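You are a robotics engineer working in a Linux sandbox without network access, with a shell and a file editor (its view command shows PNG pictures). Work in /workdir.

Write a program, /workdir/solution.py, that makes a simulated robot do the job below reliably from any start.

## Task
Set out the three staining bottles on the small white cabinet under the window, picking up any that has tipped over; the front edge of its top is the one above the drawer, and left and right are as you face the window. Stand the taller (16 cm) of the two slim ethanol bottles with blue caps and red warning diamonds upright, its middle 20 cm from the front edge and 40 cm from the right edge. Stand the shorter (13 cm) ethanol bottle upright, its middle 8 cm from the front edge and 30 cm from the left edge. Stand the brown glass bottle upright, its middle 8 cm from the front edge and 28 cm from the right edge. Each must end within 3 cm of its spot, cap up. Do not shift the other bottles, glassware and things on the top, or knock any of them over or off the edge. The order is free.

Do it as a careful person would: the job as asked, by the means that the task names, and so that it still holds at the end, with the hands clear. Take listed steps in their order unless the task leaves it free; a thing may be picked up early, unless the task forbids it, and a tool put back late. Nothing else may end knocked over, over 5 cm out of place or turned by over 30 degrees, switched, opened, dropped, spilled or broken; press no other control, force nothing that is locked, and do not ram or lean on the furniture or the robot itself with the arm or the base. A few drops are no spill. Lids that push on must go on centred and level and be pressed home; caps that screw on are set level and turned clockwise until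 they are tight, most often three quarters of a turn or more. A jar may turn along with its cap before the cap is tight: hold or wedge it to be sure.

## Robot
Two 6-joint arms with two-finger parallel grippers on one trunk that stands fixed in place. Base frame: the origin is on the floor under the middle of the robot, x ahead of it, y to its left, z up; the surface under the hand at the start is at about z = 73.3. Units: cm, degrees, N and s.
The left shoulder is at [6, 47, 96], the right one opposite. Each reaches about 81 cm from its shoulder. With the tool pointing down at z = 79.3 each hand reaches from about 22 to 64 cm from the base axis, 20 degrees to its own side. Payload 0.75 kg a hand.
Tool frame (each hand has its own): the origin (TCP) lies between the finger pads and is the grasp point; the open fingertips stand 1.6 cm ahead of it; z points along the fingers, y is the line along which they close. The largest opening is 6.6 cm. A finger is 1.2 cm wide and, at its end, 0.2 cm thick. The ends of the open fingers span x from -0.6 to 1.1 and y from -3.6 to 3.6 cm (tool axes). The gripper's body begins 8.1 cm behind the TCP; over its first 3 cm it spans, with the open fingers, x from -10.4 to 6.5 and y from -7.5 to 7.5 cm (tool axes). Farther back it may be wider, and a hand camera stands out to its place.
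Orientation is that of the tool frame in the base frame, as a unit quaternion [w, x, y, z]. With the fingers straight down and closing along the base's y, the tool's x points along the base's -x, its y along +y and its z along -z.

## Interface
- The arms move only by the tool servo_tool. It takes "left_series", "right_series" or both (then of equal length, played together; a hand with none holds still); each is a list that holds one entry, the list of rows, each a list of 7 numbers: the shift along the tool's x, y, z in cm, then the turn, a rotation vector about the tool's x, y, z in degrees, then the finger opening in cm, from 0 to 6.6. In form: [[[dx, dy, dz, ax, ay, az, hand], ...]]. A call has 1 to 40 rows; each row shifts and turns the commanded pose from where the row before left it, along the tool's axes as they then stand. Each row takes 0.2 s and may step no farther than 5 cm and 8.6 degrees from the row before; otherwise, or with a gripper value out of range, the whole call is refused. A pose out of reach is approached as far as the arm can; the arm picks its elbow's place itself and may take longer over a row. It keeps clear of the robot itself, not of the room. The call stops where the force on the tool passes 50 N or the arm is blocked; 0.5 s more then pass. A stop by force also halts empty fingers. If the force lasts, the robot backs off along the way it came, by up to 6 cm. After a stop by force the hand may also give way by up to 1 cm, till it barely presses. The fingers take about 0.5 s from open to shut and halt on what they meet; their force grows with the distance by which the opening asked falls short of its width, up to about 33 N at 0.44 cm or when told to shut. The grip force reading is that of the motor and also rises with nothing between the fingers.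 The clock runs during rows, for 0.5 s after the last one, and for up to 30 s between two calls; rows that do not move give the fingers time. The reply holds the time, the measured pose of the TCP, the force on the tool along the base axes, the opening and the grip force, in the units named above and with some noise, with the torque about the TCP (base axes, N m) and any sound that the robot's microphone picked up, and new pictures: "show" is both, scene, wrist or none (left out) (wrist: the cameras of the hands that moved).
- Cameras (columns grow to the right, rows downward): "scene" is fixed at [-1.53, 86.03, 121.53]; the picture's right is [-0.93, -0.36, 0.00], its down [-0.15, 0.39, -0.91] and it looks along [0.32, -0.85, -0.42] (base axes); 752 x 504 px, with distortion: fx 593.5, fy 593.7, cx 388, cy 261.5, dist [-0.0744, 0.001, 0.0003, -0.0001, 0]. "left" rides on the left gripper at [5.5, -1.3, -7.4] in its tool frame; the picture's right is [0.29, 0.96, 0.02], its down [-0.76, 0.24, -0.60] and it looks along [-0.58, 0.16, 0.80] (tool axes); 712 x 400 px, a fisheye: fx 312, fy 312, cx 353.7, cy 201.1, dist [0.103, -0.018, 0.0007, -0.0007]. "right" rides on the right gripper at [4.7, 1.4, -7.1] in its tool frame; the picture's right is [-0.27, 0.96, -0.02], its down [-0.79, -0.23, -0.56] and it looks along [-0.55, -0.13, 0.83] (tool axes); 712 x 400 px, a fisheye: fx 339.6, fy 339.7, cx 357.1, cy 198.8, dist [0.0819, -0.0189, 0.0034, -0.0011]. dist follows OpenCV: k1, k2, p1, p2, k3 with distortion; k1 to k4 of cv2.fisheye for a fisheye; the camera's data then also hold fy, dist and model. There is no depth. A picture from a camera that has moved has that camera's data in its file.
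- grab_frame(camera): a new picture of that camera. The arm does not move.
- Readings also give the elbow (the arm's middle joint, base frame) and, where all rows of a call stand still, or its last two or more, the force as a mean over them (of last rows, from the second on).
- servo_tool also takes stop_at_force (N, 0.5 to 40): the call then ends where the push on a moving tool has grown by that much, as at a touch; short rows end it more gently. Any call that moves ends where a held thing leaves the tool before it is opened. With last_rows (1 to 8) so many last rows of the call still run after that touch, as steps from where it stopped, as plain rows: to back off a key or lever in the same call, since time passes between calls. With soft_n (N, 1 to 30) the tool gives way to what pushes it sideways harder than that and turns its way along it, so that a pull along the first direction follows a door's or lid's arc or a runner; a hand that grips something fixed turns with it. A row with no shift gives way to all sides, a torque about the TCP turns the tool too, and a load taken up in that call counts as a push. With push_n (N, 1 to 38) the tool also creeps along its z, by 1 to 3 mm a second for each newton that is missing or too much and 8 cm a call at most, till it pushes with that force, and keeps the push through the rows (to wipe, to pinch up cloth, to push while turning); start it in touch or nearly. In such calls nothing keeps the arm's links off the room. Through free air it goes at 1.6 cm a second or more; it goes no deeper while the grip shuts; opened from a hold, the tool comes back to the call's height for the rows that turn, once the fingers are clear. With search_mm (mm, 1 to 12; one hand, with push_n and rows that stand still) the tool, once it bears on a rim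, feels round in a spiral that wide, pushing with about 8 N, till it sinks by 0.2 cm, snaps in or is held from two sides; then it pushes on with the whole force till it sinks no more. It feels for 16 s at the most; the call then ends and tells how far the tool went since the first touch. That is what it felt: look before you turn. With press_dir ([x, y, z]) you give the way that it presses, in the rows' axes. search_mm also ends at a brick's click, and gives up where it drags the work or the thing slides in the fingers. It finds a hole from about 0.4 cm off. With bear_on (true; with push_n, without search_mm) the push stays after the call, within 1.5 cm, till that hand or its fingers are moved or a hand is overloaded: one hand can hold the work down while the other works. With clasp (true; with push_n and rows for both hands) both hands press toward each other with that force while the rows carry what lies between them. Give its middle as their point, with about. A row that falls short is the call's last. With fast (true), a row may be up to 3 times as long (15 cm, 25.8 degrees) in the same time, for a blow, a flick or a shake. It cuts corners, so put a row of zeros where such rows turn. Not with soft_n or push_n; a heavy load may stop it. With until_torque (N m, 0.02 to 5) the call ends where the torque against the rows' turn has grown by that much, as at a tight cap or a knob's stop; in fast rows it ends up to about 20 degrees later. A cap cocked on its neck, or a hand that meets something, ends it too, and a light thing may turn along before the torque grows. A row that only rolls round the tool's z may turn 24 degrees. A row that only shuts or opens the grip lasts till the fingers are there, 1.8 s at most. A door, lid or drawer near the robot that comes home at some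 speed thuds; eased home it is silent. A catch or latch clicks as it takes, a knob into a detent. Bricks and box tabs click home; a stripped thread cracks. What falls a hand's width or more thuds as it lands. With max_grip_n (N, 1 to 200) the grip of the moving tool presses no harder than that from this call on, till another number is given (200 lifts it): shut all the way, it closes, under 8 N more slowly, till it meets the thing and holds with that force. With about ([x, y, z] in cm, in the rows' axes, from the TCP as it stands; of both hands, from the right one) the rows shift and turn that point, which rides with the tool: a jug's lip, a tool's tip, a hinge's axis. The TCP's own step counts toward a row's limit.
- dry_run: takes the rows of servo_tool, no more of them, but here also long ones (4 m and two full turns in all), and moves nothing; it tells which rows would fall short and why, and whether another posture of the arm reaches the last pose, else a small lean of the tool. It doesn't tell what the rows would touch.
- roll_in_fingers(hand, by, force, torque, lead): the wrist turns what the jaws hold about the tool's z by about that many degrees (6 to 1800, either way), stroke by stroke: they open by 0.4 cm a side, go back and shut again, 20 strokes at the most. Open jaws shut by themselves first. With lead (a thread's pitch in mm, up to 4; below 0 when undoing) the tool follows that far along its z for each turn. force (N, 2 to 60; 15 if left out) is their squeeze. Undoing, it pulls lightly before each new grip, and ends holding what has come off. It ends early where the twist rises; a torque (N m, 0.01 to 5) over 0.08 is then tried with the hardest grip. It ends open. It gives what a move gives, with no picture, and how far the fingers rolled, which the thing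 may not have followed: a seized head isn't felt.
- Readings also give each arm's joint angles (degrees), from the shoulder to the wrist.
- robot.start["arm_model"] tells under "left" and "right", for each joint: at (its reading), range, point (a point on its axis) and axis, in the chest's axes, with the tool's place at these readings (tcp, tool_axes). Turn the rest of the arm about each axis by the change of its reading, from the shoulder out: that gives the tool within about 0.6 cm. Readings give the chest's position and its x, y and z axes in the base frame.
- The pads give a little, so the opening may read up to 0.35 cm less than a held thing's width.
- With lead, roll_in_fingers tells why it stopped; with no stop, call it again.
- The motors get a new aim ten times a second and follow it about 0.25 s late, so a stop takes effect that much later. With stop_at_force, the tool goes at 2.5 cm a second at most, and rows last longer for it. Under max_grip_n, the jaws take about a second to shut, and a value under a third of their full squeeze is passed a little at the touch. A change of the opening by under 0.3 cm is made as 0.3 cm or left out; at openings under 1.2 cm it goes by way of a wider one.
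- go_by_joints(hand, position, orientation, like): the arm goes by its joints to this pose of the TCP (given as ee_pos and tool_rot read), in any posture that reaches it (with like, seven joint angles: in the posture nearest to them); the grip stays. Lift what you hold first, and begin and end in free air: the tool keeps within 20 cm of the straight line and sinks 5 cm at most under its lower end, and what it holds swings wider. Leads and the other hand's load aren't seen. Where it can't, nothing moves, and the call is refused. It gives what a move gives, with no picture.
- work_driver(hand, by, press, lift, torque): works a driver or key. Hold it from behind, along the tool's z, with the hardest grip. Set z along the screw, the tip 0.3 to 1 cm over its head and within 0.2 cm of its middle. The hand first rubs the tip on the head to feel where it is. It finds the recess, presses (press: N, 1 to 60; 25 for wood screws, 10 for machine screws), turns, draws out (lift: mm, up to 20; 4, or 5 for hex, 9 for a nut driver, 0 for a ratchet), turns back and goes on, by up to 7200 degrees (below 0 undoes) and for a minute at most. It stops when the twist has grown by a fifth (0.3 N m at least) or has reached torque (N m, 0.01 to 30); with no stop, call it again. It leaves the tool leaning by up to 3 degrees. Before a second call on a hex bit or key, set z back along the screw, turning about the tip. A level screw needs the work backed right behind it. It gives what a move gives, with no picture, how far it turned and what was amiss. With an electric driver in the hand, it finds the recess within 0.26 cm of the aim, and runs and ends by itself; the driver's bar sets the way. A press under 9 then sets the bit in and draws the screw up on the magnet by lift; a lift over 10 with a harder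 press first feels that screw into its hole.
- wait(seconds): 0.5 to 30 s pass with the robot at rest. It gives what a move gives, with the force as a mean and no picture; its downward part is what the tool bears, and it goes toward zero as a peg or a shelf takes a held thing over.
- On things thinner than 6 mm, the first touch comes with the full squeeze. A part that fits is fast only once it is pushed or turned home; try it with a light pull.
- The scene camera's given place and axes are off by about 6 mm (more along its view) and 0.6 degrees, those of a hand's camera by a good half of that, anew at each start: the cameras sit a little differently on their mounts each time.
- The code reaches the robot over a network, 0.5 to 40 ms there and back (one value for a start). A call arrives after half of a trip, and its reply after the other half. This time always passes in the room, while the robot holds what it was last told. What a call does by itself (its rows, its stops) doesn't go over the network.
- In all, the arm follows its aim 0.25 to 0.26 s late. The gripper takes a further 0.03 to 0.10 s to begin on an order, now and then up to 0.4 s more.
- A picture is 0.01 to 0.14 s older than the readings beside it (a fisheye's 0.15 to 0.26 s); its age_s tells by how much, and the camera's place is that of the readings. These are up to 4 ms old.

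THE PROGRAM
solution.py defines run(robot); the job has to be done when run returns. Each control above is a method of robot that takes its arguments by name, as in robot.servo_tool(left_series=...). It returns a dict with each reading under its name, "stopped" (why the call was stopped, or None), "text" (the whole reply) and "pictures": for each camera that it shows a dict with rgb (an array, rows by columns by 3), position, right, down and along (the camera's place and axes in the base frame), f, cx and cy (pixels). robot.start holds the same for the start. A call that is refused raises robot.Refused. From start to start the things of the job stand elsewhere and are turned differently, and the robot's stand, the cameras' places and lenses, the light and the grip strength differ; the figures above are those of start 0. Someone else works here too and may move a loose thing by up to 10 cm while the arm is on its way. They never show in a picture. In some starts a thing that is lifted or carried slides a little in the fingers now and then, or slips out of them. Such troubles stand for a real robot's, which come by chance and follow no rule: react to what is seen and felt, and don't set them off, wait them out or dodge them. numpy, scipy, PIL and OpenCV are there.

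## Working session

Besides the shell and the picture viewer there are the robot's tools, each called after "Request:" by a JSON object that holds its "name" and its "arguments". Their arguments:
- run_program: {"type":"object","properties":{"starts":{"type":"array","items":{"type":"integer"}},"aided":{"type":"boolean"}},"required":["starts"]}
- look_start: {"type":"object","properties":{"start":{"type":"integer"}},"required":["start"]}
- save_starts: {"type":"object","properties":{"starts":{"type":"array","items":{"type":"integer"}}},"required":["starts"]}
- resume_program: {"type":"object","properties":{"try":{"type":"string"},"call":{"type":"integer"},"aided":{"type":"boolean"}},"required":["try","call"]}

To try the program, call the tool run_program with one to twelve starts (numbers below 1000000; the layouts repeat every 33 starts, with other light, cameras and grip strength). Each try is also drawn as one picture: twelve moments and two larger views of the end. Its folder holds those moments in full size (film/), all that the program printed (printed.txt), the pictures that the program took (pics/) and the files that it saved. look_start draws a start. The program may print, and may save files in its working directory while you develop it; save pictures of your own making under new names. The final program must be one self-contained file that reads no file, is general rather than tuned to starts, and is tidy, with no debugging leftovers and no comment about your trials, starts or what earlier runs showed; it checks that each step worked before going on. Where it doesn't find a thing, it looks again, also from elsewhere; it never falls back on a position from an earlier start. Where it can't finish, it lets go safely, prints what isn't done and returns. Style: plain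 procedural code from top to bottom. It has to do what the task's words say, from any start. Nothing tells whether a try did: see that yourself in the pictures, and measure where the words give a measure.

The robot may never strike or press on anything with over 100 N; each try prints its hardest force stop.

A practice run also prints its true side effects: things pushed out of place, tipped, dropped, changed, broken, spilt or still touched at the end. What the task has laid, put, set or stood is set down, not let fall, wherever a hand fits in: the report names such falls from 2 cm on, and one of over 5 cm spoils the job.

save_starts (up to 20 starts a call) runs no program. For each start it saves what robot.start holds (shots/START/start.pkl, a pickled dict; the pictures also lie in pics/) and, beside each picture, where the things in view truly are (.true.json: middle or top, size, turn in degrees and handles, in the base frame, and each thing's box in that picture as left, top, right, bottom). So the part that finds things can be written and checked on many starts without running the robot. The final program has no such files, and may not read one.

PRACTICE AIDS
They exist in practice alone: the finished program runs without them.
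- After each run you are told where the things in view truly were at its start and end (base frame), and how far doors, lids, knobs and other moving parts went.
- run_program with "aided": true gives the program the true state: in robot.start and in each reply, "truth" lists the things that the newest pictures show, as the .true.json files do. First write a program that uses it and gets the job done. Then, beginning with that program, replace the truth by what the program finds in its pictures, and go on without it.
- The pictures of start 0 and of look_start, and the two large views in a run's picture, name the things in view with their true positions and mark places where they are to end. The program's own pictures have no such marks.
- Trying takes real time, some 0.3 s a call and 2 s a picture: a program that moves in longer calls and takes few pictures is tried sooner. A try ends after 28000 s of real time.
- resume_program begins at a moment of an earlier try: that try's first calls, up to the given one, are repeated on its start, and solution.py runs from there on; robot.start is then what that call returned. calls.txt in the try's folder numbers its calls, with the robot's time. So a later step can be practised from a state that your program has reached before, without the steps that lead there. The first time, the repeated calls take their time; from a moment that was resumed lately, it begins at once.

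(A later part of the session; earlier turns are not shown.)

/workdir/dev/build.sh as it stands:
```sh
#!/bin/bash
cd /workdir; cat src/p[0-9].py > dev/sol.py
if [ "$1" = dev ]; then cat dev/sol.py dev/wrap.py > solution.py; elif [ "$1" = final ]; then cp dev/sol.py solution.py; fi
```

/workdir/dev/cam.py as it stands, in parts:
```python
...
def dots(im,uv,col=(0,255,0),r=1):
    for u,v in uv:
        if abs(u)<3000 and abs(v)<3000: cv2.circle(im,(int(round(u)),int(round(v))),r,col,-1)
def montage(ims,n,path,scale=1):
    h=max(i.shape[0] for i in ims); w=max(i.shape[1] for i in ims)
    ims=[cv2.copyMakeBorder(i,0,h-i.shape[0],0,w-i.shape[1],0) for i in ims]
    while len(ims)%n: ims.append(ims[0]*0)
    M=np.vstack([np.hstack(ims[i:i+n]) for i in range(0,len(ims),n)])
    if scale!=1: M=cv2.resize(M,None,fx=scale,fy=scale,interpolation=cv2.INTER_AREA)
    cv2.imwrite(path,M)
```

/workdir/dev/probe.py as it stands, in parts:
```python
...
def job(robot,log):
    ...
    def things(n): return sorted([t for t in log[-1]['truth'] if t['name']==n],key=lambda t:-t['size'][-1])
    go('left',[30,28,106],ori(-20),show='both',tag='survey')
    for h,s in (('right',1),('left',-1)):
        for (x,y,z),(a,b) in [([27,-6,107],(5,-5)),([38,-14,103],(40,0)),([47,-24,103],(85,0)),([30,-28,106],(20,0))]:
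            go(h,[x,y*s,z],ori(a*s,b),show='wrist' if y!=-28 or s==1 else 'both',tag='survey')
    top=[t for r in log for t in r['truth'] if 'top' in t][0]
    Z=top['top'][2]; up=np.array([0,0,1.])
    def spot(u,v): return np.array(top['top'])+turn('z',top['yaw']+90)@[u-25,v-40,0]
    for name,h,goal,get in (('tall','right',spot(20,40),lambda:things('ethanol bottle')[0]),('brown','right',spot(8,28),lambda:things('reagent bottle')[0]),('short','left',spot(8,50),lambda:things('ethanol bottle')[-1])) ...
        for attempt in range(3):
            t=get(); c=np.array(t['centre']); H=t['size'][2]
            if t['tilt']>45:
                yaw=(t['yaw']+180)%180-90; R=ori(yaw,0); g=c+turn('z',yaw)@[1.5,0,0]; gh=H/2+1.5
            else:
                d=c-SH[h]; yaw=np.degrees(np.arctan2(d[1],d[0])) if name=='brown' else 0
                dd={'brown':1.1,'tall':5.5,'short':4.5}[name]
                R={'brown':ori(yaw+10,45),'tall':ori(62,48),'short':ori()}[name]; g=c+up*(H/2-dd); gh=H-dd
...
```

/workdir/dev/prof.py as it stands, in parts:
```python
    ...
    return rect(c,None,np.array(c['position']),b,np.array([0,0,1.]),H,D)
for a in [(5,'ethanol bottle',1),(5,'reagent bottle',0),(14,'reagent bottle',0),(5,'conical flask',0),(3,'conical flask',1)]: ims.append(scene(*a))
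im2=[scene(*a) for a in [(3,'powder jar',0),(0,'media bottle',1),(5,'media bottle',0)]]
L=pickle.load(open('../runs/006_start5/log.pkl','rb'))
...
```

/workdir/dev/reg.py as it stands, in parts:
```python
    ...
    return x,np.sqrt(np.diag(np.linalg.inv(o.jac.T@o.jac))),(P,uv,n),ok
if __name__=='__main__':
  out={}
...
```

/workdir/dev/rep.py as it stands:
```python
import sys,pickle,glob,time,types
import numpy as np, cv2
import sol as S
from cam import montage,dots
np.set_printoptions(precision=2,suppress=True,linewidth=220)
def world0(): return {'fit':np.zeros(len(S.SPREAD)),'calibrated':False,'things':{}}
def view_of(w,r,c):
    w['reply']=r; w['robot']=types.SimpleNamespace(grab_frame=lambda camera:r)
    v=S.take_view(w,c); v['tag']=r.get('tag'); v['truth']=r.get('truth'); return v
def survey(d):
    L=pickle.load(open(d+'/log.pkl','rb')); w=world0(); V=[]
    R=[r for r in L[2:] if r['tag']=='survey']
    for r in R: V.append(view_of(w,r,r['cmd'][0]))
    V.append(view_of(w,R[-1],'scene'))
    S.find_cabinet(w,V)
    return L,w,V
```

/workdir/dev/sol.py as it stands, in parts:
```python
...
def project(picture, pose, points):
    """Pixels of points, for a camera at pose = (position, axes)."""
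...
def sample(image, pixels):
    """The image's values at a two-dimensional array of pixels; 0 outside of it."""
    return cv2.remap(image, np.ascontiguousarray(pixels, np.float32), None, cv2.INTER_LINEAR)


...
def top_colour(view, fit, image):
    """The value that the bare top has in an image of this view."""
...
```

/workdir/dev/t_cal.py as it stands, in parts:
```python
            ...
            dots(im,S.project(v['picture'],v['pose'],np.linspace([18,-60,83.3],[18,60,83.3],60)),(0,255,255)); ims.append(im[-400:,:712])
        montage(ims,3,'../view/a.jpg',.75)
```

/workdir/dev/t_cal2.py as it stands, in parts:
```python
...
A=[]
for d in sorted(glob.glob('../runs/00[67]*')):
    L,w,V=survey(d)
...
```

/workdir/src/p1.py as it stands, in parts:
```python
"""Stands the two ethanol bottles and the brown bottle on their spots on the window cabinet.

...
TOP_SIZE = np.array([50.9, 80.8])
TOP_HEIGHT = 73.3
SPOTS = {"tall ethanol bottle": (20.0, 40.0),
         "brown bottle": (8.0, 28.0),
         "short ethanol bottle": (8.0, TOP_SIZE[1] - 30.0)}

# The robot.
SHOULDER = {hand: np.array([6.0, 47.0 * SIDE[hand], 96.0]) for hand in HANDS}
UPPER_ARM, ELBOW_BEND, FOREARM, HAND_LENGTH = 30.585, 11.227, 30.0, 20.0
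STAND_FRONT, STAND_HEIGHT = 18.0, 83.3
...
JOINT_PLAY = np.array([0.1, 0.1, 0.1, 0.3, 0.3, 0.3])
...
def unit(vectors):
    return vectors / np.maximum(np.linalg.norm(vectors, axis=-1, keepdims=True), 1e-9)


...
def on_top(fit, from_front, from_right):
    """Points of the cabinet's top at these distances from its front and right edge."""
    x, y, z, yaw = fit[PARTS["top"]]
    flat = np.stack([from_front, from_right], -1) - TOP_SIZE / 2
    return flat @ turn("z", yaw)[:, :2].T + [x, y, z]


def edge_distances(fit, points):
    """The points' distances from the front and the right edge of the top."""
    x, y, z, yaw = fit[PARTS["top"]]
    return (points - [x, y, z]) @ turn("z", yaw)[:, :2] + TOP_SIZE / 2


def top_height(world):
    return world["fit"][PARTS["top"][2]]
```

View /workdir/view/a.jpg

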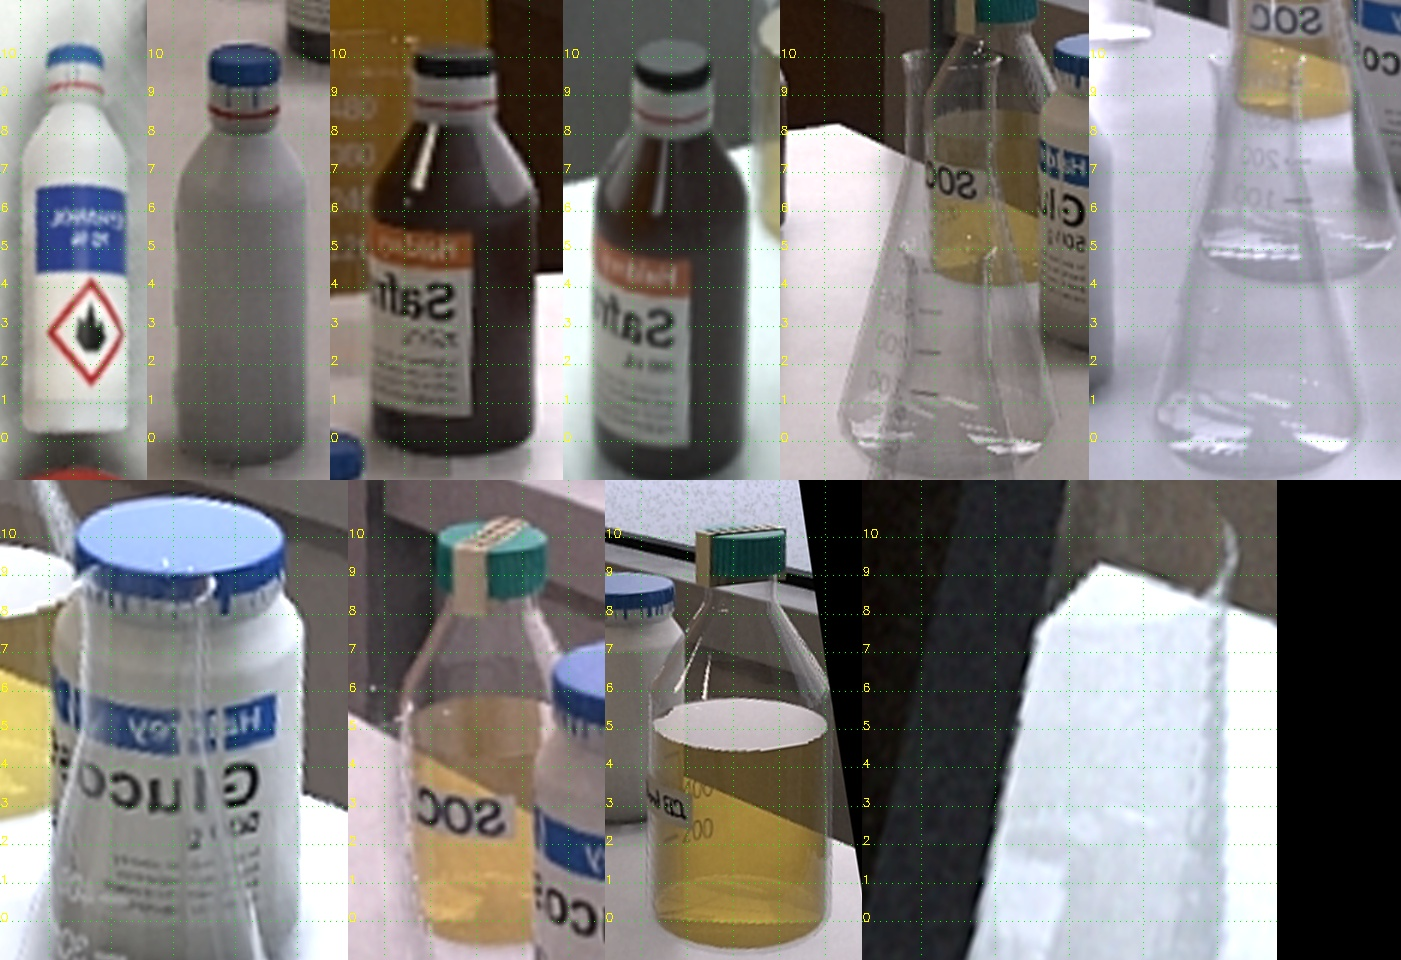

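```bash
cd /workdir && python3 - <<'E'
s=open('src/p1.py').read()
s=s.replace('''
# The robot.
''','''
# The things on the top: height, diameter, profile, and marks of colour. Profiles and marks give
# heights as shares of the height and radii as shares of the diameter.
MEDIA = ([(0, .5), (.58, .5), (.86, .2), (.89, .23), (1, .23)],
         [("yellow", .05, .3), ("yellow", .15, .5), ("yellow", .42, .5), ("teal", .94, .23)])
FLASK = [(0, .43), (.07, .5), (.72, .17), (.97, .17), (1, .19)], []
BLUE_CAP = [("blue", .975, .27), ("blue", 1, .05)]
KINDS = {"lid": (1.8, 8.5, [(0, .5), (1, .5)], [("red", 1, .4), ("red", 1, -.4)]),
         "jar": (15.4, 9.0, [(0, .5), (.77, .5), (.84, .42), (1, .42)], [("blue", 1, .33), ("blue", 1, -.33)]),
         "large media bottle": (22.6, 10.8, *MEDIA),
         "small media bottle": (18.0, 8.6, *MEDIA),
         BROWN: (15.0, 6.6, [(0, .5), (.63, .5), (.83, .235), (1, .235)],
                 [("dark", .03, .5), ("dark", .62, .5), ("dark", .74, .36), ("dark", .98, .23)]),
         TALL: (16.0, 4.4, [(0, .5), (.77, .5), (.87, .27), (1, .27)], BLUE_CAP),
         SHORT: (13.0, 4.4, [(0, .5), (.72, .5), (.84, .27), (1, .27)], BLUE_CAP),
         "large flask": (18.3, 10.5, *FLASK),
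         "small flask": (14.5, 8.4, *FLASK),
         "beaker": (12.7, 9.2, [(0, .47), (.94, .47), (1, .5)], [])}

# The robot.
''')
s=s.replace('''SPOTS = {"tall ethanol bottle": (20.0, 40.0),
         "brown bottle": (8.0, 28.0),
         "short ethanol bottle": (8.0, TOP_SIZE[1] - 30.0)}''','''TALL, BROWN, SHORT = "tall ethanol bottle", "brown bottle", "short ethanol bottle"
SPOTS = {TALL: (20.0, 40.0), BROWN: (8.0, 28.0), SHORT: (8.0, TOP_SIZE[1] - 30.0)}''')
open('src/p1.py','w').write(s)
E
cat > src/p3.py <<'E'
# ------------------------------------------------------------------------------------ things
# A thing is a row of numbers: x, y, z of the middle of its upper end, the heading and the tilt of
# its axis, its height and its diameter.

def axis_of(things):
    heading, tilt = np.radians(things[..., 3]), np.radians(things[..., 4])
    return np.stack([np.cos(heading) * np.sin(tilt), np.sin(heading) * np.sin(tilt), np.cos(tilt)], -1)


def along_axis(things, share):
    """The point of the axis at this share of the height."""
    return things[..., :3] + ((share - 1) * things[..., 5])[..., None] * axis_of(things)


def thing_balls(name, things, count=9):
    """Centres and radii of slices across a thing's axis."""
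    shares = np.linspace(0, 1, count)
    return along_axis(things[..., None, :], shares), np.interp(shares, *np.transpose(KINDS[name][2])) * things[..., 6:]


def describe(world, view):
    """Adds maps of the marks' colours, and of sharp edges with their doubled direction."""
    rgb = view["picture"]["rgb"].astype(np.float32)
    rgb = (rgb / top_colour(view, world["fit"], rgb)).astype(np.float32)
    red, green, blue = cv2.split(cv2.GaussianBlur(rgb, (0, 0), 1.0))
    total = red + green + blue + 0.25
    shades = {"blue": np.minimum(blue - red, 2 * (blue - green)) / total / 0.08,
              "red": (red - np.maximum(green, blue)) / total / 0.12,
              "yellow": (np.minimum(red, green) - blue) / total / 0.05,
              "teal": np.minimum(green - red, 4 * green - 3 * blue - red) / total / 0.06,
              "dark": (0.75 - green) / 0.18}
    view["colours"] = {name: np.clip(shade - 1, 0, 1) for name, shade in shades.items()}
    smooth = cv2.GaussianBlur(np.sqrt(rgb + 0.1), (0, 0), 0.8)
    smooth = 0.5 * smooth + 0.5 * smooth.mean(2, keepdims=True)
    dx, dy = (cv2.Scharr(smooth, -1, *order, scale=1 / 32) for order in ((1, 0), (0, 1)))
    doubled = np.dstack([np.mean(dx * dx - dy * dy, 2), np.mean(2 * dx * dy, 2)])
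    strength = np.sqrt(np.linalg.norm(doubled, axis=2))
    ridge = np.maximum(strength - 0.8 * cv2.GaussianBlur(strength, (0, 0), 2.5), 0)
    scale = cv2.dilate(ridge, np.ones((3, 3))) + 1.5 * np.median(strength) + 0.001
    edges = unit(doubled) * (ridge / scale * view["free"])[..., None]
    view["edges"] = {blur: cv2.GaussianBlur(edges, (0, 0), blur) * np.hypot(1, blur) for blur in BLURS}


def facing_axes(things, eye):
    """Each thing's foot, its axes with x toward the eye and z along it, and the eye's place in them."""
    foot, axis = along_axis(things, 0), axis_of(things)
    side = unit(np.cross(axis, eye - foot))
    axes = np.stack([np.cross(side, axis), side, axis], 1)
    return foot[:, None], axes, np.sum(axes * (eye - foot)[:, None], 2)


def around(height, radius, angle):
    return np.stack(np.broadcast_arrays(radius * np.cos(angle), radius * np.sin(angle), height), -1)


def outline(name, things, view):
    """Pixels along the things' outlines, the outlines' directions there, and which of them show."""
    foot, axes, eye = facing_axes(things, view["pose"][0])
    size = things[:, [6, 6, 5]]
    away, _, above = (eye / size).T[..., None]
    profile = np.array(KINDS[name][2])
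    rises = np.diff(np.vstack([(0, 0), profile, (1, 0)]), axis=0)
    heights = np.repeat(np.linspace(0, 1, int(KINDS[name][0]) + 2)[1:-1], 2)
    radii = np.interp(heights, *profile.T)
    slopes = np.divide(*rises[np.searchsorted(profile[:, 0], heights)].T[::-1])
    cosines = (radii + slopes * (above - heights)) / away
    angles = np.arccos(np.clip(cosines, -1, 1)) * (-1) ** np.arange(len(heights))
    parts = [(around(heights, radii, angles), around(1, slopes, angles), abs(cosines) < 1)]
    angles = np.tile(np.linspace(0, 2 * np.pi, 14, endpoint=False), (len(things), 1))
    for (height, radius), below, beyond in zip(profile, rises[:-1], rises[1:]):
        if below[0] * beyond[1] < below[1] * beyond[0]:
            low, high = (rise[0] * (away * np.cos(angles) - radius) > rise[1] * (above - height)
                         for rise in (below, beyond))
            parts.append((around(height, radius, angles), around(0, 1, angles + np.pi / 2),
                          low | high if height == 1 else low != high))
    points, tangents, shown = (np.concatenate(part, 1) for part in zip(*parts))
    pixels, ahead = (project(view["picture"], view["pose"], foot + local @ (axes * size[..., None]))
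                     for local in (points, points + 0.002 * tangents))
    return pixels, unit(ahead - pixels), shown


def edge_score(name, things, views, blur, mask="free"):
    """How well edges in the pictures follow each thing's outline, from about 0 to 1."""
    total, count = 0, 0
    for view in views:
        pixels, tangents, shown = outline(name, things, view)
        seen = sample(view[mask], pixels) * shown
        edges, x, y = sample(view["edges"][blur], pixels), tangents[..., 0], tangents[..., 1]
        total += np.sum(seen * np.clip(edges[..., 0] * (y * y - x * x) - edges[..., 1] * 2 * x * y, -0.3, 1.2), 1)
        count += np.sum(0.85 * seen + 0.15 * shown, 1)
    return total / count


def colour_score(name, things, views, mask="free"):
    """The share of each thing's marks that have their colour in the pictures."""
    total, count = np.zeros(len(things)), 1e-6
    for view in views:
        foot, axes, _ = facing_axes(things, view["pose"][0])
        for colour, height, radius in KINDS[name][3]:
            points = foot + around(height, radius, np.array([-0.8, 0, 0.8])) @ (axes * things[:, [6, 6, 5], None])
            pixels = project(view["picture"], view["pose"], points)
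            seen = sample(view[mask], pixels)
            total += np.mean(seen * sample(view["colours"][colour], pixels), 1)
            count += 0.9 * np.mean(seen, 1) + 0.1
    return total / count


def freedoms(name, thing):
    """The ways in which a guess at a resting thing may be wrong, as rows of likely changes."""
    height, diameter = thing[5:] * (0.04 if KINDS[name][3] else 0.015)
    lying = thing[4] > 45
    longer = np.array([0, 0, 0 if lying else height, 0, 0, height, 0])
    wider = np.array([0, 0, diameter / 2 if lying else 0, 0, 0, 0, diameter])
    sizes = [longer + wider, wider / 4] if name in (TALL, SHORT) else [longer, wider]
    return np.vstack([np.eye(7)[:4] * np.array([[0.8], [0.8], [0.06], [5 * lying]]), sizes])


def refine(name, thing, changes, views, mask="free", rounds=9):
    """The thing, changed to fit the pictures best, and its score."""
    random = np.random.default_rng(0)
    mean, spread = np.zeros(len(changes)), np.eye(len(changes))
    for blur in np.repeat(BLURS, rounds // len(BLURS)):
        tries = random.multivariate_normal(mean, spread, 20 * rounds)
        things = thing + tries @ changes
        scores = edge_score(name, things, views, blur, mask) + 0.5 * colour_score(name, things, views, mask)
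        scores -= 0.002 * np.sum(tries ** 2, 1)
        best = tries[np.argsort(-scores)[:len(tries) // 8]]
        mean, spread = best.mean(0), 0.8 * np.cov(best.T) + 0.2 * spread
    return thing + mean @ changes, scores.max()


def guesses(world, name, views):
    """Likely places of a thing that keep clear of those already found, best first."""
    height, diameter, _, marks = KINDS[name]
    grid = np.meshgrid(*(np.arange(0.5, size, 0.9) for size in TOP_SIZE))
    places = on_top(world["fit"], *grid).reshape(-1, 3)
    for other, thing in world["things"].items():
        centres, radii = thing_balls(other, thing)
        gaps = np.min(np.linalg.norm(places[:, None, :2] - centres[:, :2], axis=2) - radii, 1)
        if other == "lid":
            places[gaps < 1, 2] = thing[2]
        else:
            places = places[gaps > (0 if name in SPOTS else diameter / 2 - 1)]
    groups = []
    for scale in (0.94, 1, 1.06) if marks else (1,):
        groups.append(np.pad(places, ((0, 0), (0, 4))) + scale * np.array([0, 0, height, 0, 0, height, diameter]))
    groups = [np.vstack(groups)]
    if name in SPOTS:
        lying = np.pad(places[:, :2], ((0, 0), (0, 5))) + [0, 0, top_height(world) + diameter / 2, 0, 90, height, diameter]
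        caps = colour_score(name, lying * [1, 1, 1, 1, 1, 0.01, 0.01], views, "unknown")
        headings = np.arange(0, 360, 6)[:, None, None] * np.eye(7)[3]
        groups.append((lying[np.argsort(-caps)[:90 if name == BROWN else 24]] + headings).reshape(-1, 7))
    found = []
    for things in groups:
        scores = 0.5 * colour_score(name, things, views, "unknown")
        keep = np.argsort(-scores)[:1200 if marks else None]
        things, scores = things[keep], scores[keep] + edge_score(name, things[keep], views, BLURS[0], "unknown")
        for _ in range(2 if marks else 4):
            found.append((scores.max(), things[scores.argmax()]))
            scores[np.linalg.norm(along_axis(things, 0) - along_axis(found[-1][1], 0), axis=1) < 2.5] = -1
    found.sort(key=lambda pair: -pair[0])
    return [thing for score, thing in found if score >= found[0][0] - 0.15]


def find_things(world, views):
    """Finds the things one after another; each takes its pixels out of the search for the rest."""
    world["things"] = {}
    world["scores"] = {}
    for view in views:
        view["unknown"] = view["free"].copy()
    for name in KINDS:
        fits = [refine(name, guess, freedoms(name, guess), views, "unknown", 12 if name in SPOTS else 6)
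                for guess in guesses(world, name, views)]
        thing, score = max(fits, key=lambda pair: pair[1])
        world["scores"][name] = sorted(pair[1] for pair in fits if np.linalg.norm(pair[0][:3] - thing[:3]) > 2)[-1:] + [score]
        world["things"][name] = thing
        for view in views:
            pixels, _, shown = outline(name, thing[None], view)
            hull = cv2.convexHull(pixels[shown].astype(np.int32))
            cv2.fillConvexPoly(view["unknown"], hull, 0)
            cv2.polylines(view["unknown"], [hull], True, 0, 5)


E
sed -i 's/^JOINT_PLAY = .*/&\nBLURS = (4.0, 2.0, 0.8)/' src/p1.py
cat > dev/t_th.py <<'E'
from rep import *
def true_things(T,fit):
    top=[t for t in T if 'top' in t][0]; f=np.zeros(46); f[:4]=[*top['top'],top['yaw']+90]; out={}
    for t in T:
        if 'centre' not in t or len(t.get('size',[]))<3: continue
        H=t['size'][2]; n={'ethanol bottle':S.TALL if H>14.5 else S.SHORT,'reagent bottle':S.BROWN,'powder jar cap':'lid','powder jar':'jar','glass beaker':'beaker','conical flask':'large flask' if H>17 else 'small flask','media bottle':('large' if H>20 else 'small')+' media bottle'}.get(t['name'])
        if n: out[n]=np.r_[S.edge_distances(f,np.array(t['centre'])),t['centre'][2]-f[2],(t['yaw']+180)%180-90 if t['tilt']>45 else 0,t['tilt'],H,t['size'][1]]
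    return out
def errors(w,TT):
    E={}
    for n,t in w['things'].items():
        c=S.along_axis(t,.5)
        if n in TT: E[n]=np.r_[S.edge_distances(w['fit'],c),c[2]-w['fit'][2],(t[3]+90)%180-90,t[4:]]-TT[n]
    return E
def draw(w,V,n=3,sc=.75):
    ims=[]
    for v in V:
        im=v['picture']['rgb'][:,:,::-1].copy()
        for k,t in w['things'].items():
            p,_,s=S.outline(k,t[None],v); dots(im,p[s])
        ims.append(im[-400:,:712] if v['camera']!='scene' else cv2.resize(im,(597,400),interpolation=cv2.INTER_AREA))
    montage(ims,n,'../view/a.jpg',sc)
if __name__=='__main__':
  S.JOINT_PLAY[:]=[.3,.3,.3,.8,.8,1.5]; A={n:[] for n in S.KINDS}; SC={n:[] for n in S.KINDS}
  for d in sorted(glob.glob('../runs/00[67]*'+(sys.argv[1] if len(sys.argv)>1 else ''))):
    L,w,V=survey(d); t=time.time()
    for v in V: S.describe(w,v)
    S.find_things(w,V); t=time.time()-t
    E=errors(w,true_things([t for r in L[:11] for t in r['truth']],w['fit']))
    print(d[8:],'%.1fs'%t,[(n,e[:2],np.round(w['scores'][n],2)) for n,e in E.items() if np.hypot(*e[:2])>1],set(S.KINDS)-set(E) or '')
    for n,e in E.items():
        if np.hypot(*e[:2])<=1: A[n].append(e); SC[n].append(w['scores'][n][-1])
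  for n,a in A.items():
    if a: print('%-20s'%n,np.mean(a,0),np.std(a,0),np.round([min(SC[n]),np.mean(SC[n])],2))
  draw(w,V[:3]+V[5:7]+V[-1:])
E
cd dev && ./build.sh && python3 t_th.py 2>&1 | cut -c1-250
```

```text
006_start0 6.6s [('tall ethanol bottle', array([-7.7 ,  0.28]), array([0.57]))] 
006_start16 6.1s [] 
006_start5 5.7s [] 
006_start7 5.9s [] 
007_start1 6.3s [('tall ethanol bottle', array([-5.81, -0.51]), array([0.47]))] 
007_start10 5.8s [] 
007_start13 5.9s [('tall ethanol bottle', array([-5.83, -0.72]), array([0.62]))] 
007_start14 5.5s [('tall ethanol bottle', array([-5.79,  0.6 ]), array([0.47]))] 
007_start19 6.4s [('tall ethanol bottle', array([-7.01,  0.42]), array([0.56]))] 
007_start22 5.2s [] 
007_start3 6.5s [('tall ethanol bottle', array([-12.35,  45.72]), array([0.47, 0.66])), ('short ethanol bottle', array([  8.85, -45.71]), array([0.41, 0.42]))] 
007_start4 5.2s [] 
007_start5 5.2s [] 
007_start6 6.5s [('tall ethanol bottle', array([-10.49,  40.78]), array([0.46, 0.49])), ('short ethanol bottle', array([  4.9, -40.8]), array([0.42, 0.45]))] 
lid                  [ 0.13 -0.07 -0.02  0.    0.   -0.05 -0.03] [0.14 0.11 0.04 0.   0.   0.03 0.04] [0.75 0.93]
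jar                  [ 0.29  0.07 -0.05  0.    0.   -0.12 -0.13] [0.05 0.08 0.05 0.   0.   0.08 0.1 ] [0.61 0.79]
large media bottle   [ 0.48  0.15 -0.02  0.    0.   -0.07 -0.59] [0.19 0.12 0.07 0.   0.   0.08 0.11] [0.61 0.69]
small media bottle   [ 0.45 -0.04 -0.04  0.    0.   -0.19 -0.64] [0.11 0.09 0.16 0.   0.   0.27 0.1 ] [0.61 0.71]
brown bottle         [ 0.34 -0.01 -0.08  0.    0.   -0.25 -0.34] [0.15 0.06 0.31 0.   0.   0.65 0.09] [0.77 0.89]
tall ethanol bottle  [ 0.34 -0.03 -0.05 -0.01  0.   -0.02 -0.04] [0.21 0.18 0.09 0.03 0.   0.13 0.04] [0.59 0.66]
short ethanol bottle [ 0.16  0.06  0.02  0.    0.    0.02 -0.05] [0.13 0.21 0.06 0.   0.   0.05 0.04] [0.61 0.7 ]
large flask          [ 0.23  0.11 -0.01  0.    0.   -0.03 -0.17] [0.19 0.14 0.06 0.   0.   0.1  0.07] [0.16 0.23]
small flask          [ 0.1   0.09  0.02  0.    0.    0.05 -0.1 ] [0.2  0.17 0.07 0.   0.   0.1  0.07] [0.12 0.19]
beaker               [ 0.29 -0.08  0.03  0.    0.    0.07  0.08] [0.21 0.15 0.07 0.   0.   0.04 0.09] [0.23 0.31]
```

```bash
cd /workdir/dev; cat > t_crop.py <<'E'
from t_th import *
S.JOINT_PLAY[:]=[.3,.3,.3,.8,.8,1.5]
def crop(v,n,t,N=190):
    p,_,s=S.outline(n,t[None],v); q=p[0]; c=(q.max(0)+q.min(0))/2; k=N/(np.ptp(q,axis=0).max()*1.3)
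    im=cv2.warpAffine(v['picture']['rgb'][:,:,::-1].copy(),np.c_[np.eye(2)*k,N/2-c*k],(N,N),flags=cv2.INTER_CUBIC); dots(im,(p[s]-c)*k+N/2,r=0); dots(im,(p[s]-c)*k+N/2+[1,0],r=0); return im
if __name__=='__main__':
  ims=[]
  for d in sorted(glob.glob('../runs/00[67]*')):
    L,w,V=survey(d)
    for v in V: S.describe(w,v)
    S.find_things(w,V)
    E=errors(w,true_things([t for r in L[:11] for t in r['truth']],w['fit']))
    print(d,E[S.BROWN])
    if abs(E[S.BROWN][5])>.25 or d.endswith('start1'): ims+=[crop(V[k],S.BROWN,w['things'][S.BROWN]) for k in (1,2,3,4,5,7,8)]
  montage(ims[:28],7,'../view/a.jpg')
E
python3 t_crop.py
```

```text
../runs/006_start0 [ 0.24  0.04  0.02  0.    0.   -0.   -0.47]
../runs/006_start16 [ 0.31  0.05  0.12  0.    0.   -0.02 -0.32]
../runs/006_start5 [ 0.43  0.01  0.    0.    0.   -0.09 -0.26]
../runs/006_start7 [ 0.14 -0.01  0.03  0.    0.   -0.02 -0.4 ]
../runs/007_start1 [ 0.34 -0.1   0.06  0.    0.   -0.07 -0.42]
../runs/007_start10 [ 0.6   0.09 -0.04  0.    0.   -0.11 -0.25]
../runs/007_start13 [ 0.43 -0.01  0.02  0.    0.   -0.06 -0.43]
../runs/007_start14 [ 0.51 -0.02 -0.06  0.    0.   -0.16 -0.22]
../runs/007_start19 [ 0.09 -0.1  -0.02  0.    0.   -0.04 -0.28]
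../runs/007_start22 [ 0.25  0.06 -0.02  0.    0.   -0.15 -0.37]
../runs/007_start3 [ 0.28 -0.02 -0.04  0.    0.   -0.04 -0.32]
../runs/007_start4 [ 0.5  -0.05  0.02  0.    0.   -0.1  -0.3 ]
../runs/007_start5 [ 0.46  0.05  0.01  0.    0.   -0.09 -0.22]
../runs/007_start6 [ 0.2  -0.08 -1.17  0.    0.   -2.58 -0.5 ]
```

View /workdir/view/a.jpg

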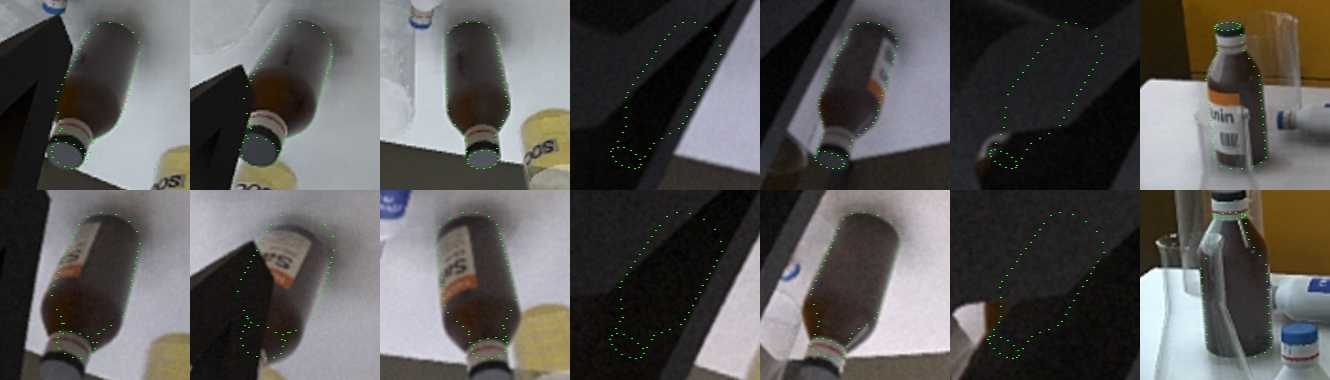

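```bash
cd /workdir/dev && cat > t_col.py <<'E'
from t_crop import *
ims=[]
for d in sorted(glob.glob('../runs/00[67]*')):
    L,w,V=survey(d); T=true_things([t for r in L[:11] for t in r['truth']],w['fit'])[S.TALL]
    if T[4]<45: continue
    t=np.r_[S.on_top(w['fit'],*T[:2])+T[2]*S.UP,T[3:]]; t[:3]+=S.axis_of(t)*t[5]/2
    for k in (1,3,8):
        v=V[k]; rgb=v['picture']['rgb'].astype('f4'); rgb/=S.top_colour(v,w['fit'],rgb)
        foot,ax,_=S.facing_axes(t[None],v['pose'][0]); o=[]
        for h,r in ((.975,.27),(.47,.5),(.8,.45)):
            c=S.sample(rgb,S.project(v['picture'],v['pose'],foot+S.around(h,r,np.array([0.]))@(ax*t[None,[6,6,5],None])))[0,0]; o.append(c)
        print(d[8:],k,*o)
    ims+=[crop(V[k],S.TALL,t,150) for k in (0,1,2,3,4,8)]
montage(ims,12,'../view/a.jpg',.85)
E
python3 t_col.py
```

```text
006_start0 1 [0.17 0.17 0.18] [0.33 0.41 0.73] [1.06 1.06 1.09]
006_start0 3 [0.38 0.49 0.68] [0.32 0.4  0.69] [1.07 1.07 1.09]
006_start0 8 [0.27 0.37 0.55] [0.6  0.66 0.8 ] [0.87 0.9  0.93]
006_start16 1 [0.22 0.2  0.17] [0.41 0.48 0.81] [1.17 1.19 1.2 ]
006_start16 3 [0.54 0.65 0.86] [0.41 0.47 0.81] [1.14 1.16 1.18]
006_start16 8 [0.39 0.44 0.52] [0.3  0.37 0.6 ] [0.92 0.94 0.97]
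007_start1 1 [0.38 0.49 0.71] [1.02 1.02 1.08] [0.98 1.   1.04]
007_start1 3 [0.26 0.39 0.64] [0.39 0.45 0.8 ] [1.04 1.05 1.07]
007_start1 8 [0.16 0.23 0.38] [0.82 0.84 0.88] [0.71 0.74 0.76]
007_start13 1 [0.83 0.85 0.91] [0.33 0.39 0.75] [1.02 1.03 1.05]
007_start13 3 [0.49 0.57 0.73] [0.33 0.4  0.72] [0.95 0.95 0.96]
007_start13 8 [0.45 0.5  0.6 ] [0.36 0.41 0.64] [0.83 0.84 0.87]
007_start14 1 [0.47 0.58 0.76] [0.29 0.37 0.68] [1.05 1.04 1.07]
007_start14 3 [0.26 0.43 0.66] [0.31 0.39 0.67] [1.01 1.01 1.02]
007_start14 8 [0.51 0.58 0.68] [0.61 0.65 0.8 ] [0.69 0.65 0.64]
007_start19 1 [0.28 0.36 0.56] [0.28 0.36 0.71] [0.97 0.98 1.  ]
007_start19 3 [0.33 0.43 0.7 ] [0.55 0.61 0.88] [0.9  0.89 0.88]
007_start19 8 [0.39 0.47 0.66] [0.51 0.55 0.84] [0.82 0.77 0.74]
007_start3 1 [0.32 0.49 0.78] [0.34 0.43 0.77] [1.15 1.15 1.18]
007_start3 3 [0.29 0.44 0.67] [0.34 0.42 0.75] [1.02 1.02 1.03]
007_start3 8 [0.37 0.48 0.7 ] [0.78 0.82 0.85] [0.93 0.96 0.99]
007_start6 1 [0.13 0.12 0.11] [0.35 0.38 0.62] [0.15 0.14 0.13]
007_start6 3 [0.6  0.68 0.84] [0.39 0.46 0.78] [1.13 1.15 1.19]
007_start6 8 [0.32 0.27 0.27] [0.71 0.73 0.75] [0.92 0.96 1.01]
```

View /workdir/view/a.jpg

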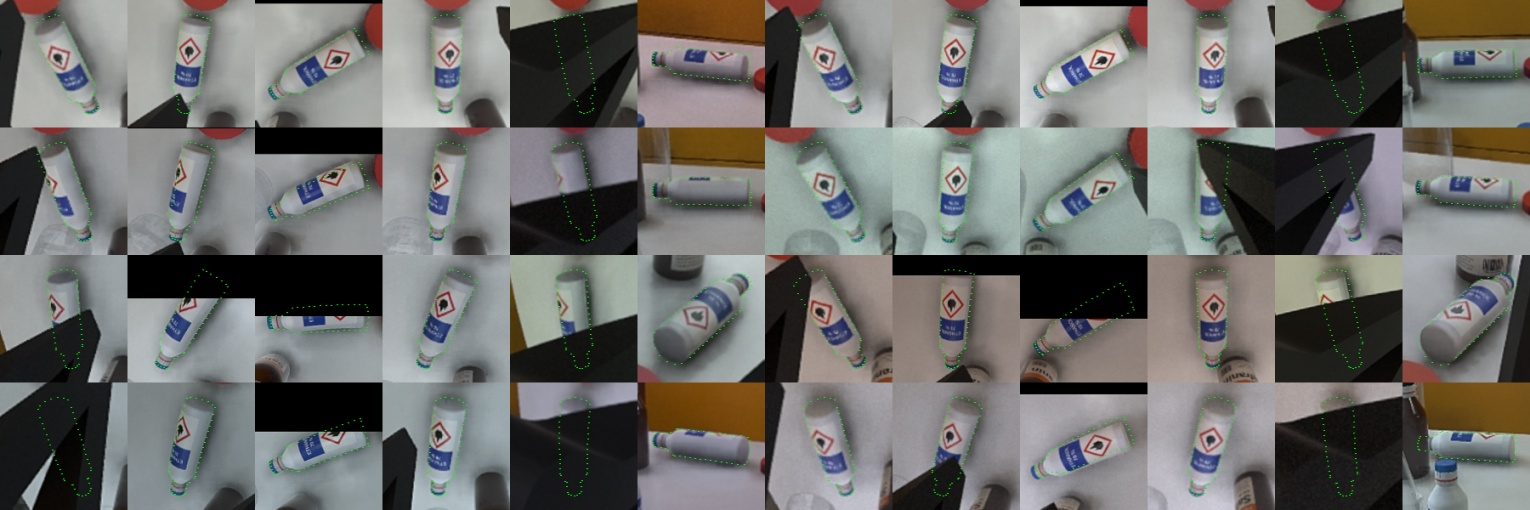

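```bash
cd /workdir && python3 - <<'E'
s=open('src/p1.py').read()
s=s.replace('''BLUE_CAP = [("blue", .975, .27), ("blue", 1, .05)]''','''ETHANOL_MARKS = [("blue", .975, .27), ("blue", 1, .05), ("light", .72, .5), ("light", .79, .4)]''').replace('BLUE_CAP','ETHANOL_MARKS')
s=s.replace('''BROWN: (15.0, 6.6, [(0, .5), (.63, .5), (.83, .235), (1, .235)],
                 [("dark", .03, .5), ("dark", .62, .5), ("dark", .74, .36), ("dark", .98, .23)]),''','''BROWN: (15.0, 6.3, [(0, .5), (.63, .5), (.83, .245), (1, .245)],
                 [("dark", .03, .5), ("dark", .62, .5), ("dark", .77, .32), ("light", .91, .245),
                  ("dark", .98, .245)]),''')
s=s.replace('(22.6, 10.8, *MEDIA)','(22.6, 10.3, *MEDIA)').replace('(18.0, 8.6, *MEDIA)','(18.0, 8.2, *MEDIA)')
s=s.replace('''(1, .5)], [])}
''','''(1, .5)], [])}
LOOK_ALIKES = (["lid"], ["jar"], ["large media bottle", "small media bottle"], [BROWN], [TALL, SHORT],
               ["large flask", "small flask", "beaker"])
''')
open('src/p1.py','w').write(s)
s=open('src/p3.py').read()
s=s.replace('''"dark": (0.75 - green) / 0.18}''','''"dark": (0.7 - green) / 0.16,
              "light": (green - abs(blue - red)) / 0.25}
    shades["blue"] = cv2.dilate(shades["blue"], np.ones((5, 5)))''')
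s=s.replace('''    """The share of each thing's marks that have their colour in the pictures."""
    total, count = np.zeros(len(things)), 1e-6
''','''    """How well each thing's marks have all their colours in the pictures, from 0 to 1."""
    totals = {mark[0]: np.zeros((2, len(things))) for mark in KINDS[name][3]}
    if not totals:
        return np.zeros(len(things))
''').replace('''            total += np.mean(seen * sample(view["colours"][colour], pixels), 1)
            count += 0.9 * np.mean(seen, 1) + 0.1
    return total / count
''','''            totals[colour] += np.mean([seen * sample(view["colours"][colour], pixels), 0.9 * seen + 0.1], 2)
    return np.prod([found / seen for found, seen in totals.values()], 0) ** (1 / len(totals))
''')
s=s.replace('''scores -= 0.002 * np.sum(tries ** 2, 1)''','''scores -= 0.002 * np.sum(tries ** 2, 1) + 4 * np.maximum(abs(things[:, 5] / KINDS[name][0] - 1) - 0.09, 0)''')
a=s.index('def guesses'); 
s=s[:a]+'''def gaps_to(name, thing, places):
    """How far the places lie outside of a thing, as seen from above."""
    centres, radii = thing_balls(name, thing)
    return np.min(np.linalg.norm(places[..., None, :2] - centres[:, :2], axis=-1) - radii, -1)


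def guesses(world, name, views):
    """The likeliest places of a thing, standing and lying, beside the things already found."""
    height, diameter, _, marks = KINDS[name]
    grid = np.meshgrid(*(np.arange(0.5, size, 0.9) for size in TOP_SIZE))
    places = np.pad(on_top(world["fit"], *grid).reshape(-1, 3), ((0, 0), (0, 4)))
    for other, thing in world["things"].items():
        if other == "lid":
            places[gaps_to(other, thing, places) < 1, 2] = thing[2]
        else:
            places = places[gaps_to(other, thing, places) > (0 if name in SPOTS else diameter / 2 - 1)]
    size = np.array([0, 0, height, 0, 0, height, diameter])
    groups = [np.vstack([places + scale * size for scale in ((0.94, 1, 1.06) if marks else (1,))])]
    if marks:
        groups = [groups[0][np.argsort(-colour_score(name, groups[0], views, "unknown"))[:400]]]
    if name in SPOTS:
        places[:, 2:] = top_height(world) + diameter / 2, 0, 90, height, diameter
        caps = sum(sample(view["colours"][marks[0][0]] * view["unknown"],
                          project(view["picture"], view["pose"], places[None, :, :3]))[0] for view in views)
        places = places[caps >= max(np.sort(caps)[-120], 0.3 * caps.max())][:120]
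        groups.append(np.vstack([places + heading * np.eye(7)[3] for heading in range(0, 360, 8)]))
    found = []
    for things in groups:
        scores = edge_score(name, things, views, BLURS[0], "unknown")
        scores += 0.3 * colour_score(name, things, views, "unknown")
        for _ in range(3 if marks else 4):
            if scores.max() > (0.2 if marks else 0):
                found.append(things[scores.argmax()])
                scores[np.linalg.norm(along_axis(things, 0.5) - along_axis(found[-1], 0.5), axis=1) < 2.5] = -1
    return found


def add_thing(world, name, thing, views):
    """Notes a thing and takes its pixels out of the search for the others."""
    world["things"][name] = thing
    for view in views:
        pixels, _, shown = outline(name, thing[None], view)
        hull = cv2.convexHull(pixels[shown].astype(np.int32))
        cv2.fillConvexPoly(view["unknown"], hull, 0)
        cv2.polylines(view["unknown"], [hull], True, 0, 5)


def find_things(world, views):
    """Finds the things on the top; where kinds look alike, the best fit gets the place."""
    world["things"] = {}
    for view in views:
        view["unknown"] = view["free"].copy()
    for names in LOOK_ALIKES:
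        fits = [(name, *refine(name, guess, freedoms(name, guess), views, "unknown", 6))
                for name in names for guess in guesses(world, name, views)]
        world.setdefault("fits", []).extend(fits)
        for name, thing, score in sorted(fits, key=lambda fit: -fit[2]):
            taken = any(gaps_to(other, place, thing_balls(name, thing)[0]).min() < -1
                        for other, place in world["things"].items() if other != "lid")
            if name not in world["things"] and not taken and score > (0.42 if KINDS[name][3] else 0.07):
                if name in SPOTS:
                    thing = refine(name, thing, freedoms(name, thing), views, "unknown")[0]
                add_thing(world, name, thing, views)


'''
s=s.replace('rounds=9','rounds=12')
open('src/p3.py','w').write(s)
s=open('dev/t_th.py').read()
s=s.replace("""    print(d[8:]""","""    w['scores']={n:[max([f[2] for f in w['fits'] if f[0]==n and min(np.linalg.norm(S.along_axis(f[1],.5)[:2]-S.along_axis(o,.5)[:2]) for o in w['things'].values())>2]+[0]),max(f[2] for f in w['fits'] if f[0]==n and np.linalg.norm(f[1][:2]-t[:2])<2)] for n,t in w['things'].items()}
    print(d[8:]""").replace("SC[n].append(w['scores'][n][-1])","SC[n].append(w['scores'][n])").replace("np.round([min(SC[n]),np.mean(SC[n])],2)","'false max %.2f true min %.2f gap %.2f'%(np.max(SC[n],0)[0],np.min(SC[n],0)[1],np.diff(SC[n]).min())")
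open('dev/t_th.py','w').write(s)
E
cd dev && ./build.sh && python3 t_th.py 2>&1 | cut -c1-250
```

```text
006_start0 10.8s [] 
006_start16 10.4s [] 
006_start5 11.0s [] 
006_start7 10.9s [] 
007_start1 9.9s [] 
007_start10 10.9s [] 
007_start13 9.7s [] 
007_start14 10.0s [] 
007_start19 9.6s [] 
007_start22 10.6s [] 
007_start3 9.7s [] 
007_start4 10.8s [] 
007_start5 10.9s [] 
007_start6 9.7s [('tall ethanol bottle', array([-6.51, -0.02]), array([0.55, 0.57]))] 
lid                  [ 0.14 -0.07 -0.02  0.    0.   -0.05 -0.03] [0.14 0.11 0.04 0.   0.   0.03 0.04] false max 0.00 true min 0.75 gap 0.75
jar                  [ 0.29  0.07 -0.02  0.    0.   -0.04 -0.11] [0.06 0.09 0.05 0.   0.   0.07 0.08] false max 0.44 true min 0.67 gap 0.40
large media bottle   [ 0.5   0.12 -0.03  0.    0.   -0.07 -0.61] [0.18 0.12 0.07 0.   0.   0.09 0.1 ] false max 0.00 true min 0.59 gap 0.59
small media bottle   [ 0.42 -0.08  0.    0.    0.   -0.11 -0.65] [0.14 0.12 0.16 0.   0.   0.3  0.13] false max 0.00 true min 0.55 gap 0.55
brown bottle         [ 0.35 -0.01  0.06  0.    0.   -0.01 -0.34] [0.13 0.07 0.07 0.   0.   0.06 0.08] false max 0.45 true min 0.83 gap 0.41
tall ethanol bottle  [ 0.28 -0.07 -0.01 -0.04  0.   -0.07 -0.03] [0.17 0.11 0.06 0.45 0.   0.14 0.03] false max 0.69 true min 0.65 gap 0.09
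short ethanol bottle [ 0.17  0.01 -0.09  0.    0.   -0.14 -0.06] [0.15 0.17 0.07 0.   0.   0.08 0.05] false max 0.66 true min 0.61 gap 0.06
large flask          [ 0.22  0.11  0.    0.    0.   -0.01 -0.18] [0.18 0.15 0.06 0.   0.   0.09 0.07] false max 0.08 true min 0.16 gap 0.09
small flask          [ 0.13  0.11  0.02  0.    0.    0.06 -0.11] [0.2  0.17 0.08 0.   0.   0.1  0.08] false max 0.09 true min 0.11 gap 0.05
beaker               [ 0.3  -0.08  0.02  0.    0.    0.06  0.07] [0.22 0.16 0.07 0.   0.   0.04 0.1 ] false max 0.15 true min 0.24 gap 0.11
```

```bash
cd /workdir && python3 - <<'E'
s=open('src/p3.py').read()
s=s.replace('''    return np.prod([found / seen for found, seen in totals.values()], 0) ** (1 / len(totals))''','''    return np.prod([np.tanh(4 * found / seen) for found, seen in totals.values()], 0)''')
s=s.replace('+ 0.5 * colour_score','+ 0.3 * colour_score').replace('(0.42 if','(0.35 if')
open('src/p3.py','w').write(s)
E
cd dev && ./build.sh && python3 t_th.py 2>&1 | cut -c1-250 | grep -v 's \[\] $'
```

```text
lid                  [ 0.14 -0.06 -0.01  0.    0.   -0.03 -0.02] [0.15 0.1  0.03 0.   0.   0.04 0.03] false max 0.00 true min 0.69 gap 0.69
jar                  [ 0.29  0.07 -0.01  0.    0.    0.   -0.11] [0.07 0.08 0.05 0.   0.   0.07 0.1 ] false max 0.00 true min 0.58 gap 0.58
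large media bottle   [ 0.49  0.14 -0.02  0.    0.   -0.05 -0.55] [0.2  0.11 0.07 0.   0.   0.08 0.09] false max 0.00 true min 0.56 gap 0.56
small media bottle   [ 0.47 -0.04  0.01  0.    0.   -0.1  -0.53] [0.1  0.09 0.17 0.   0.   0.3  0.09] false max 0.00 true min 0.52 gap 0.52
brown bottle         [ 0.36 -0.    0.    0.    0.   -0.07 -0.31] [0.13 0.07 0.07 0.   0.   0.07 0.07] false max 0.46 true min 0.71 gap 0.32
tall ethanol bottle  [ 0.29 -0.06 -0.03 -0.01  0.   -0.12 -0.03] [0.2  0.11 0.08 0.29 0.   0.14 0.05] false max 0.54 true min 0.50 gap 0.03
short ethanol bottle [ 0.17  0.01 -0.13  0.    0.   -0.2  -0.07] [0.16 0.16 0.08 0.   0.   0.11 0.06] false max 0.54 true min 0.48 gap 0.04
large flask          [ 0.23  0.11  0.    0.    0.   -0.02 -0.19] [0.19 0.15 0.06 0.   0.   0.1  0.07] false max 0.08 true min 0.16 gap 0.09
small flask          [ 0.11  0.13  0.03  0.    0.    0.07 -0.12] [0.2  0.17 0.07 0.   0.   0.07 0.07] false max 0.09 true min 0.11 gap 0.05
beaker               [ 0.29 -0.08  0.02  0.    0.    0.07  0.09] [0.22 0.14 0.06 0.   0.   0.05 0.09] false max 0.14 true min 0.25 gap 0.12
```

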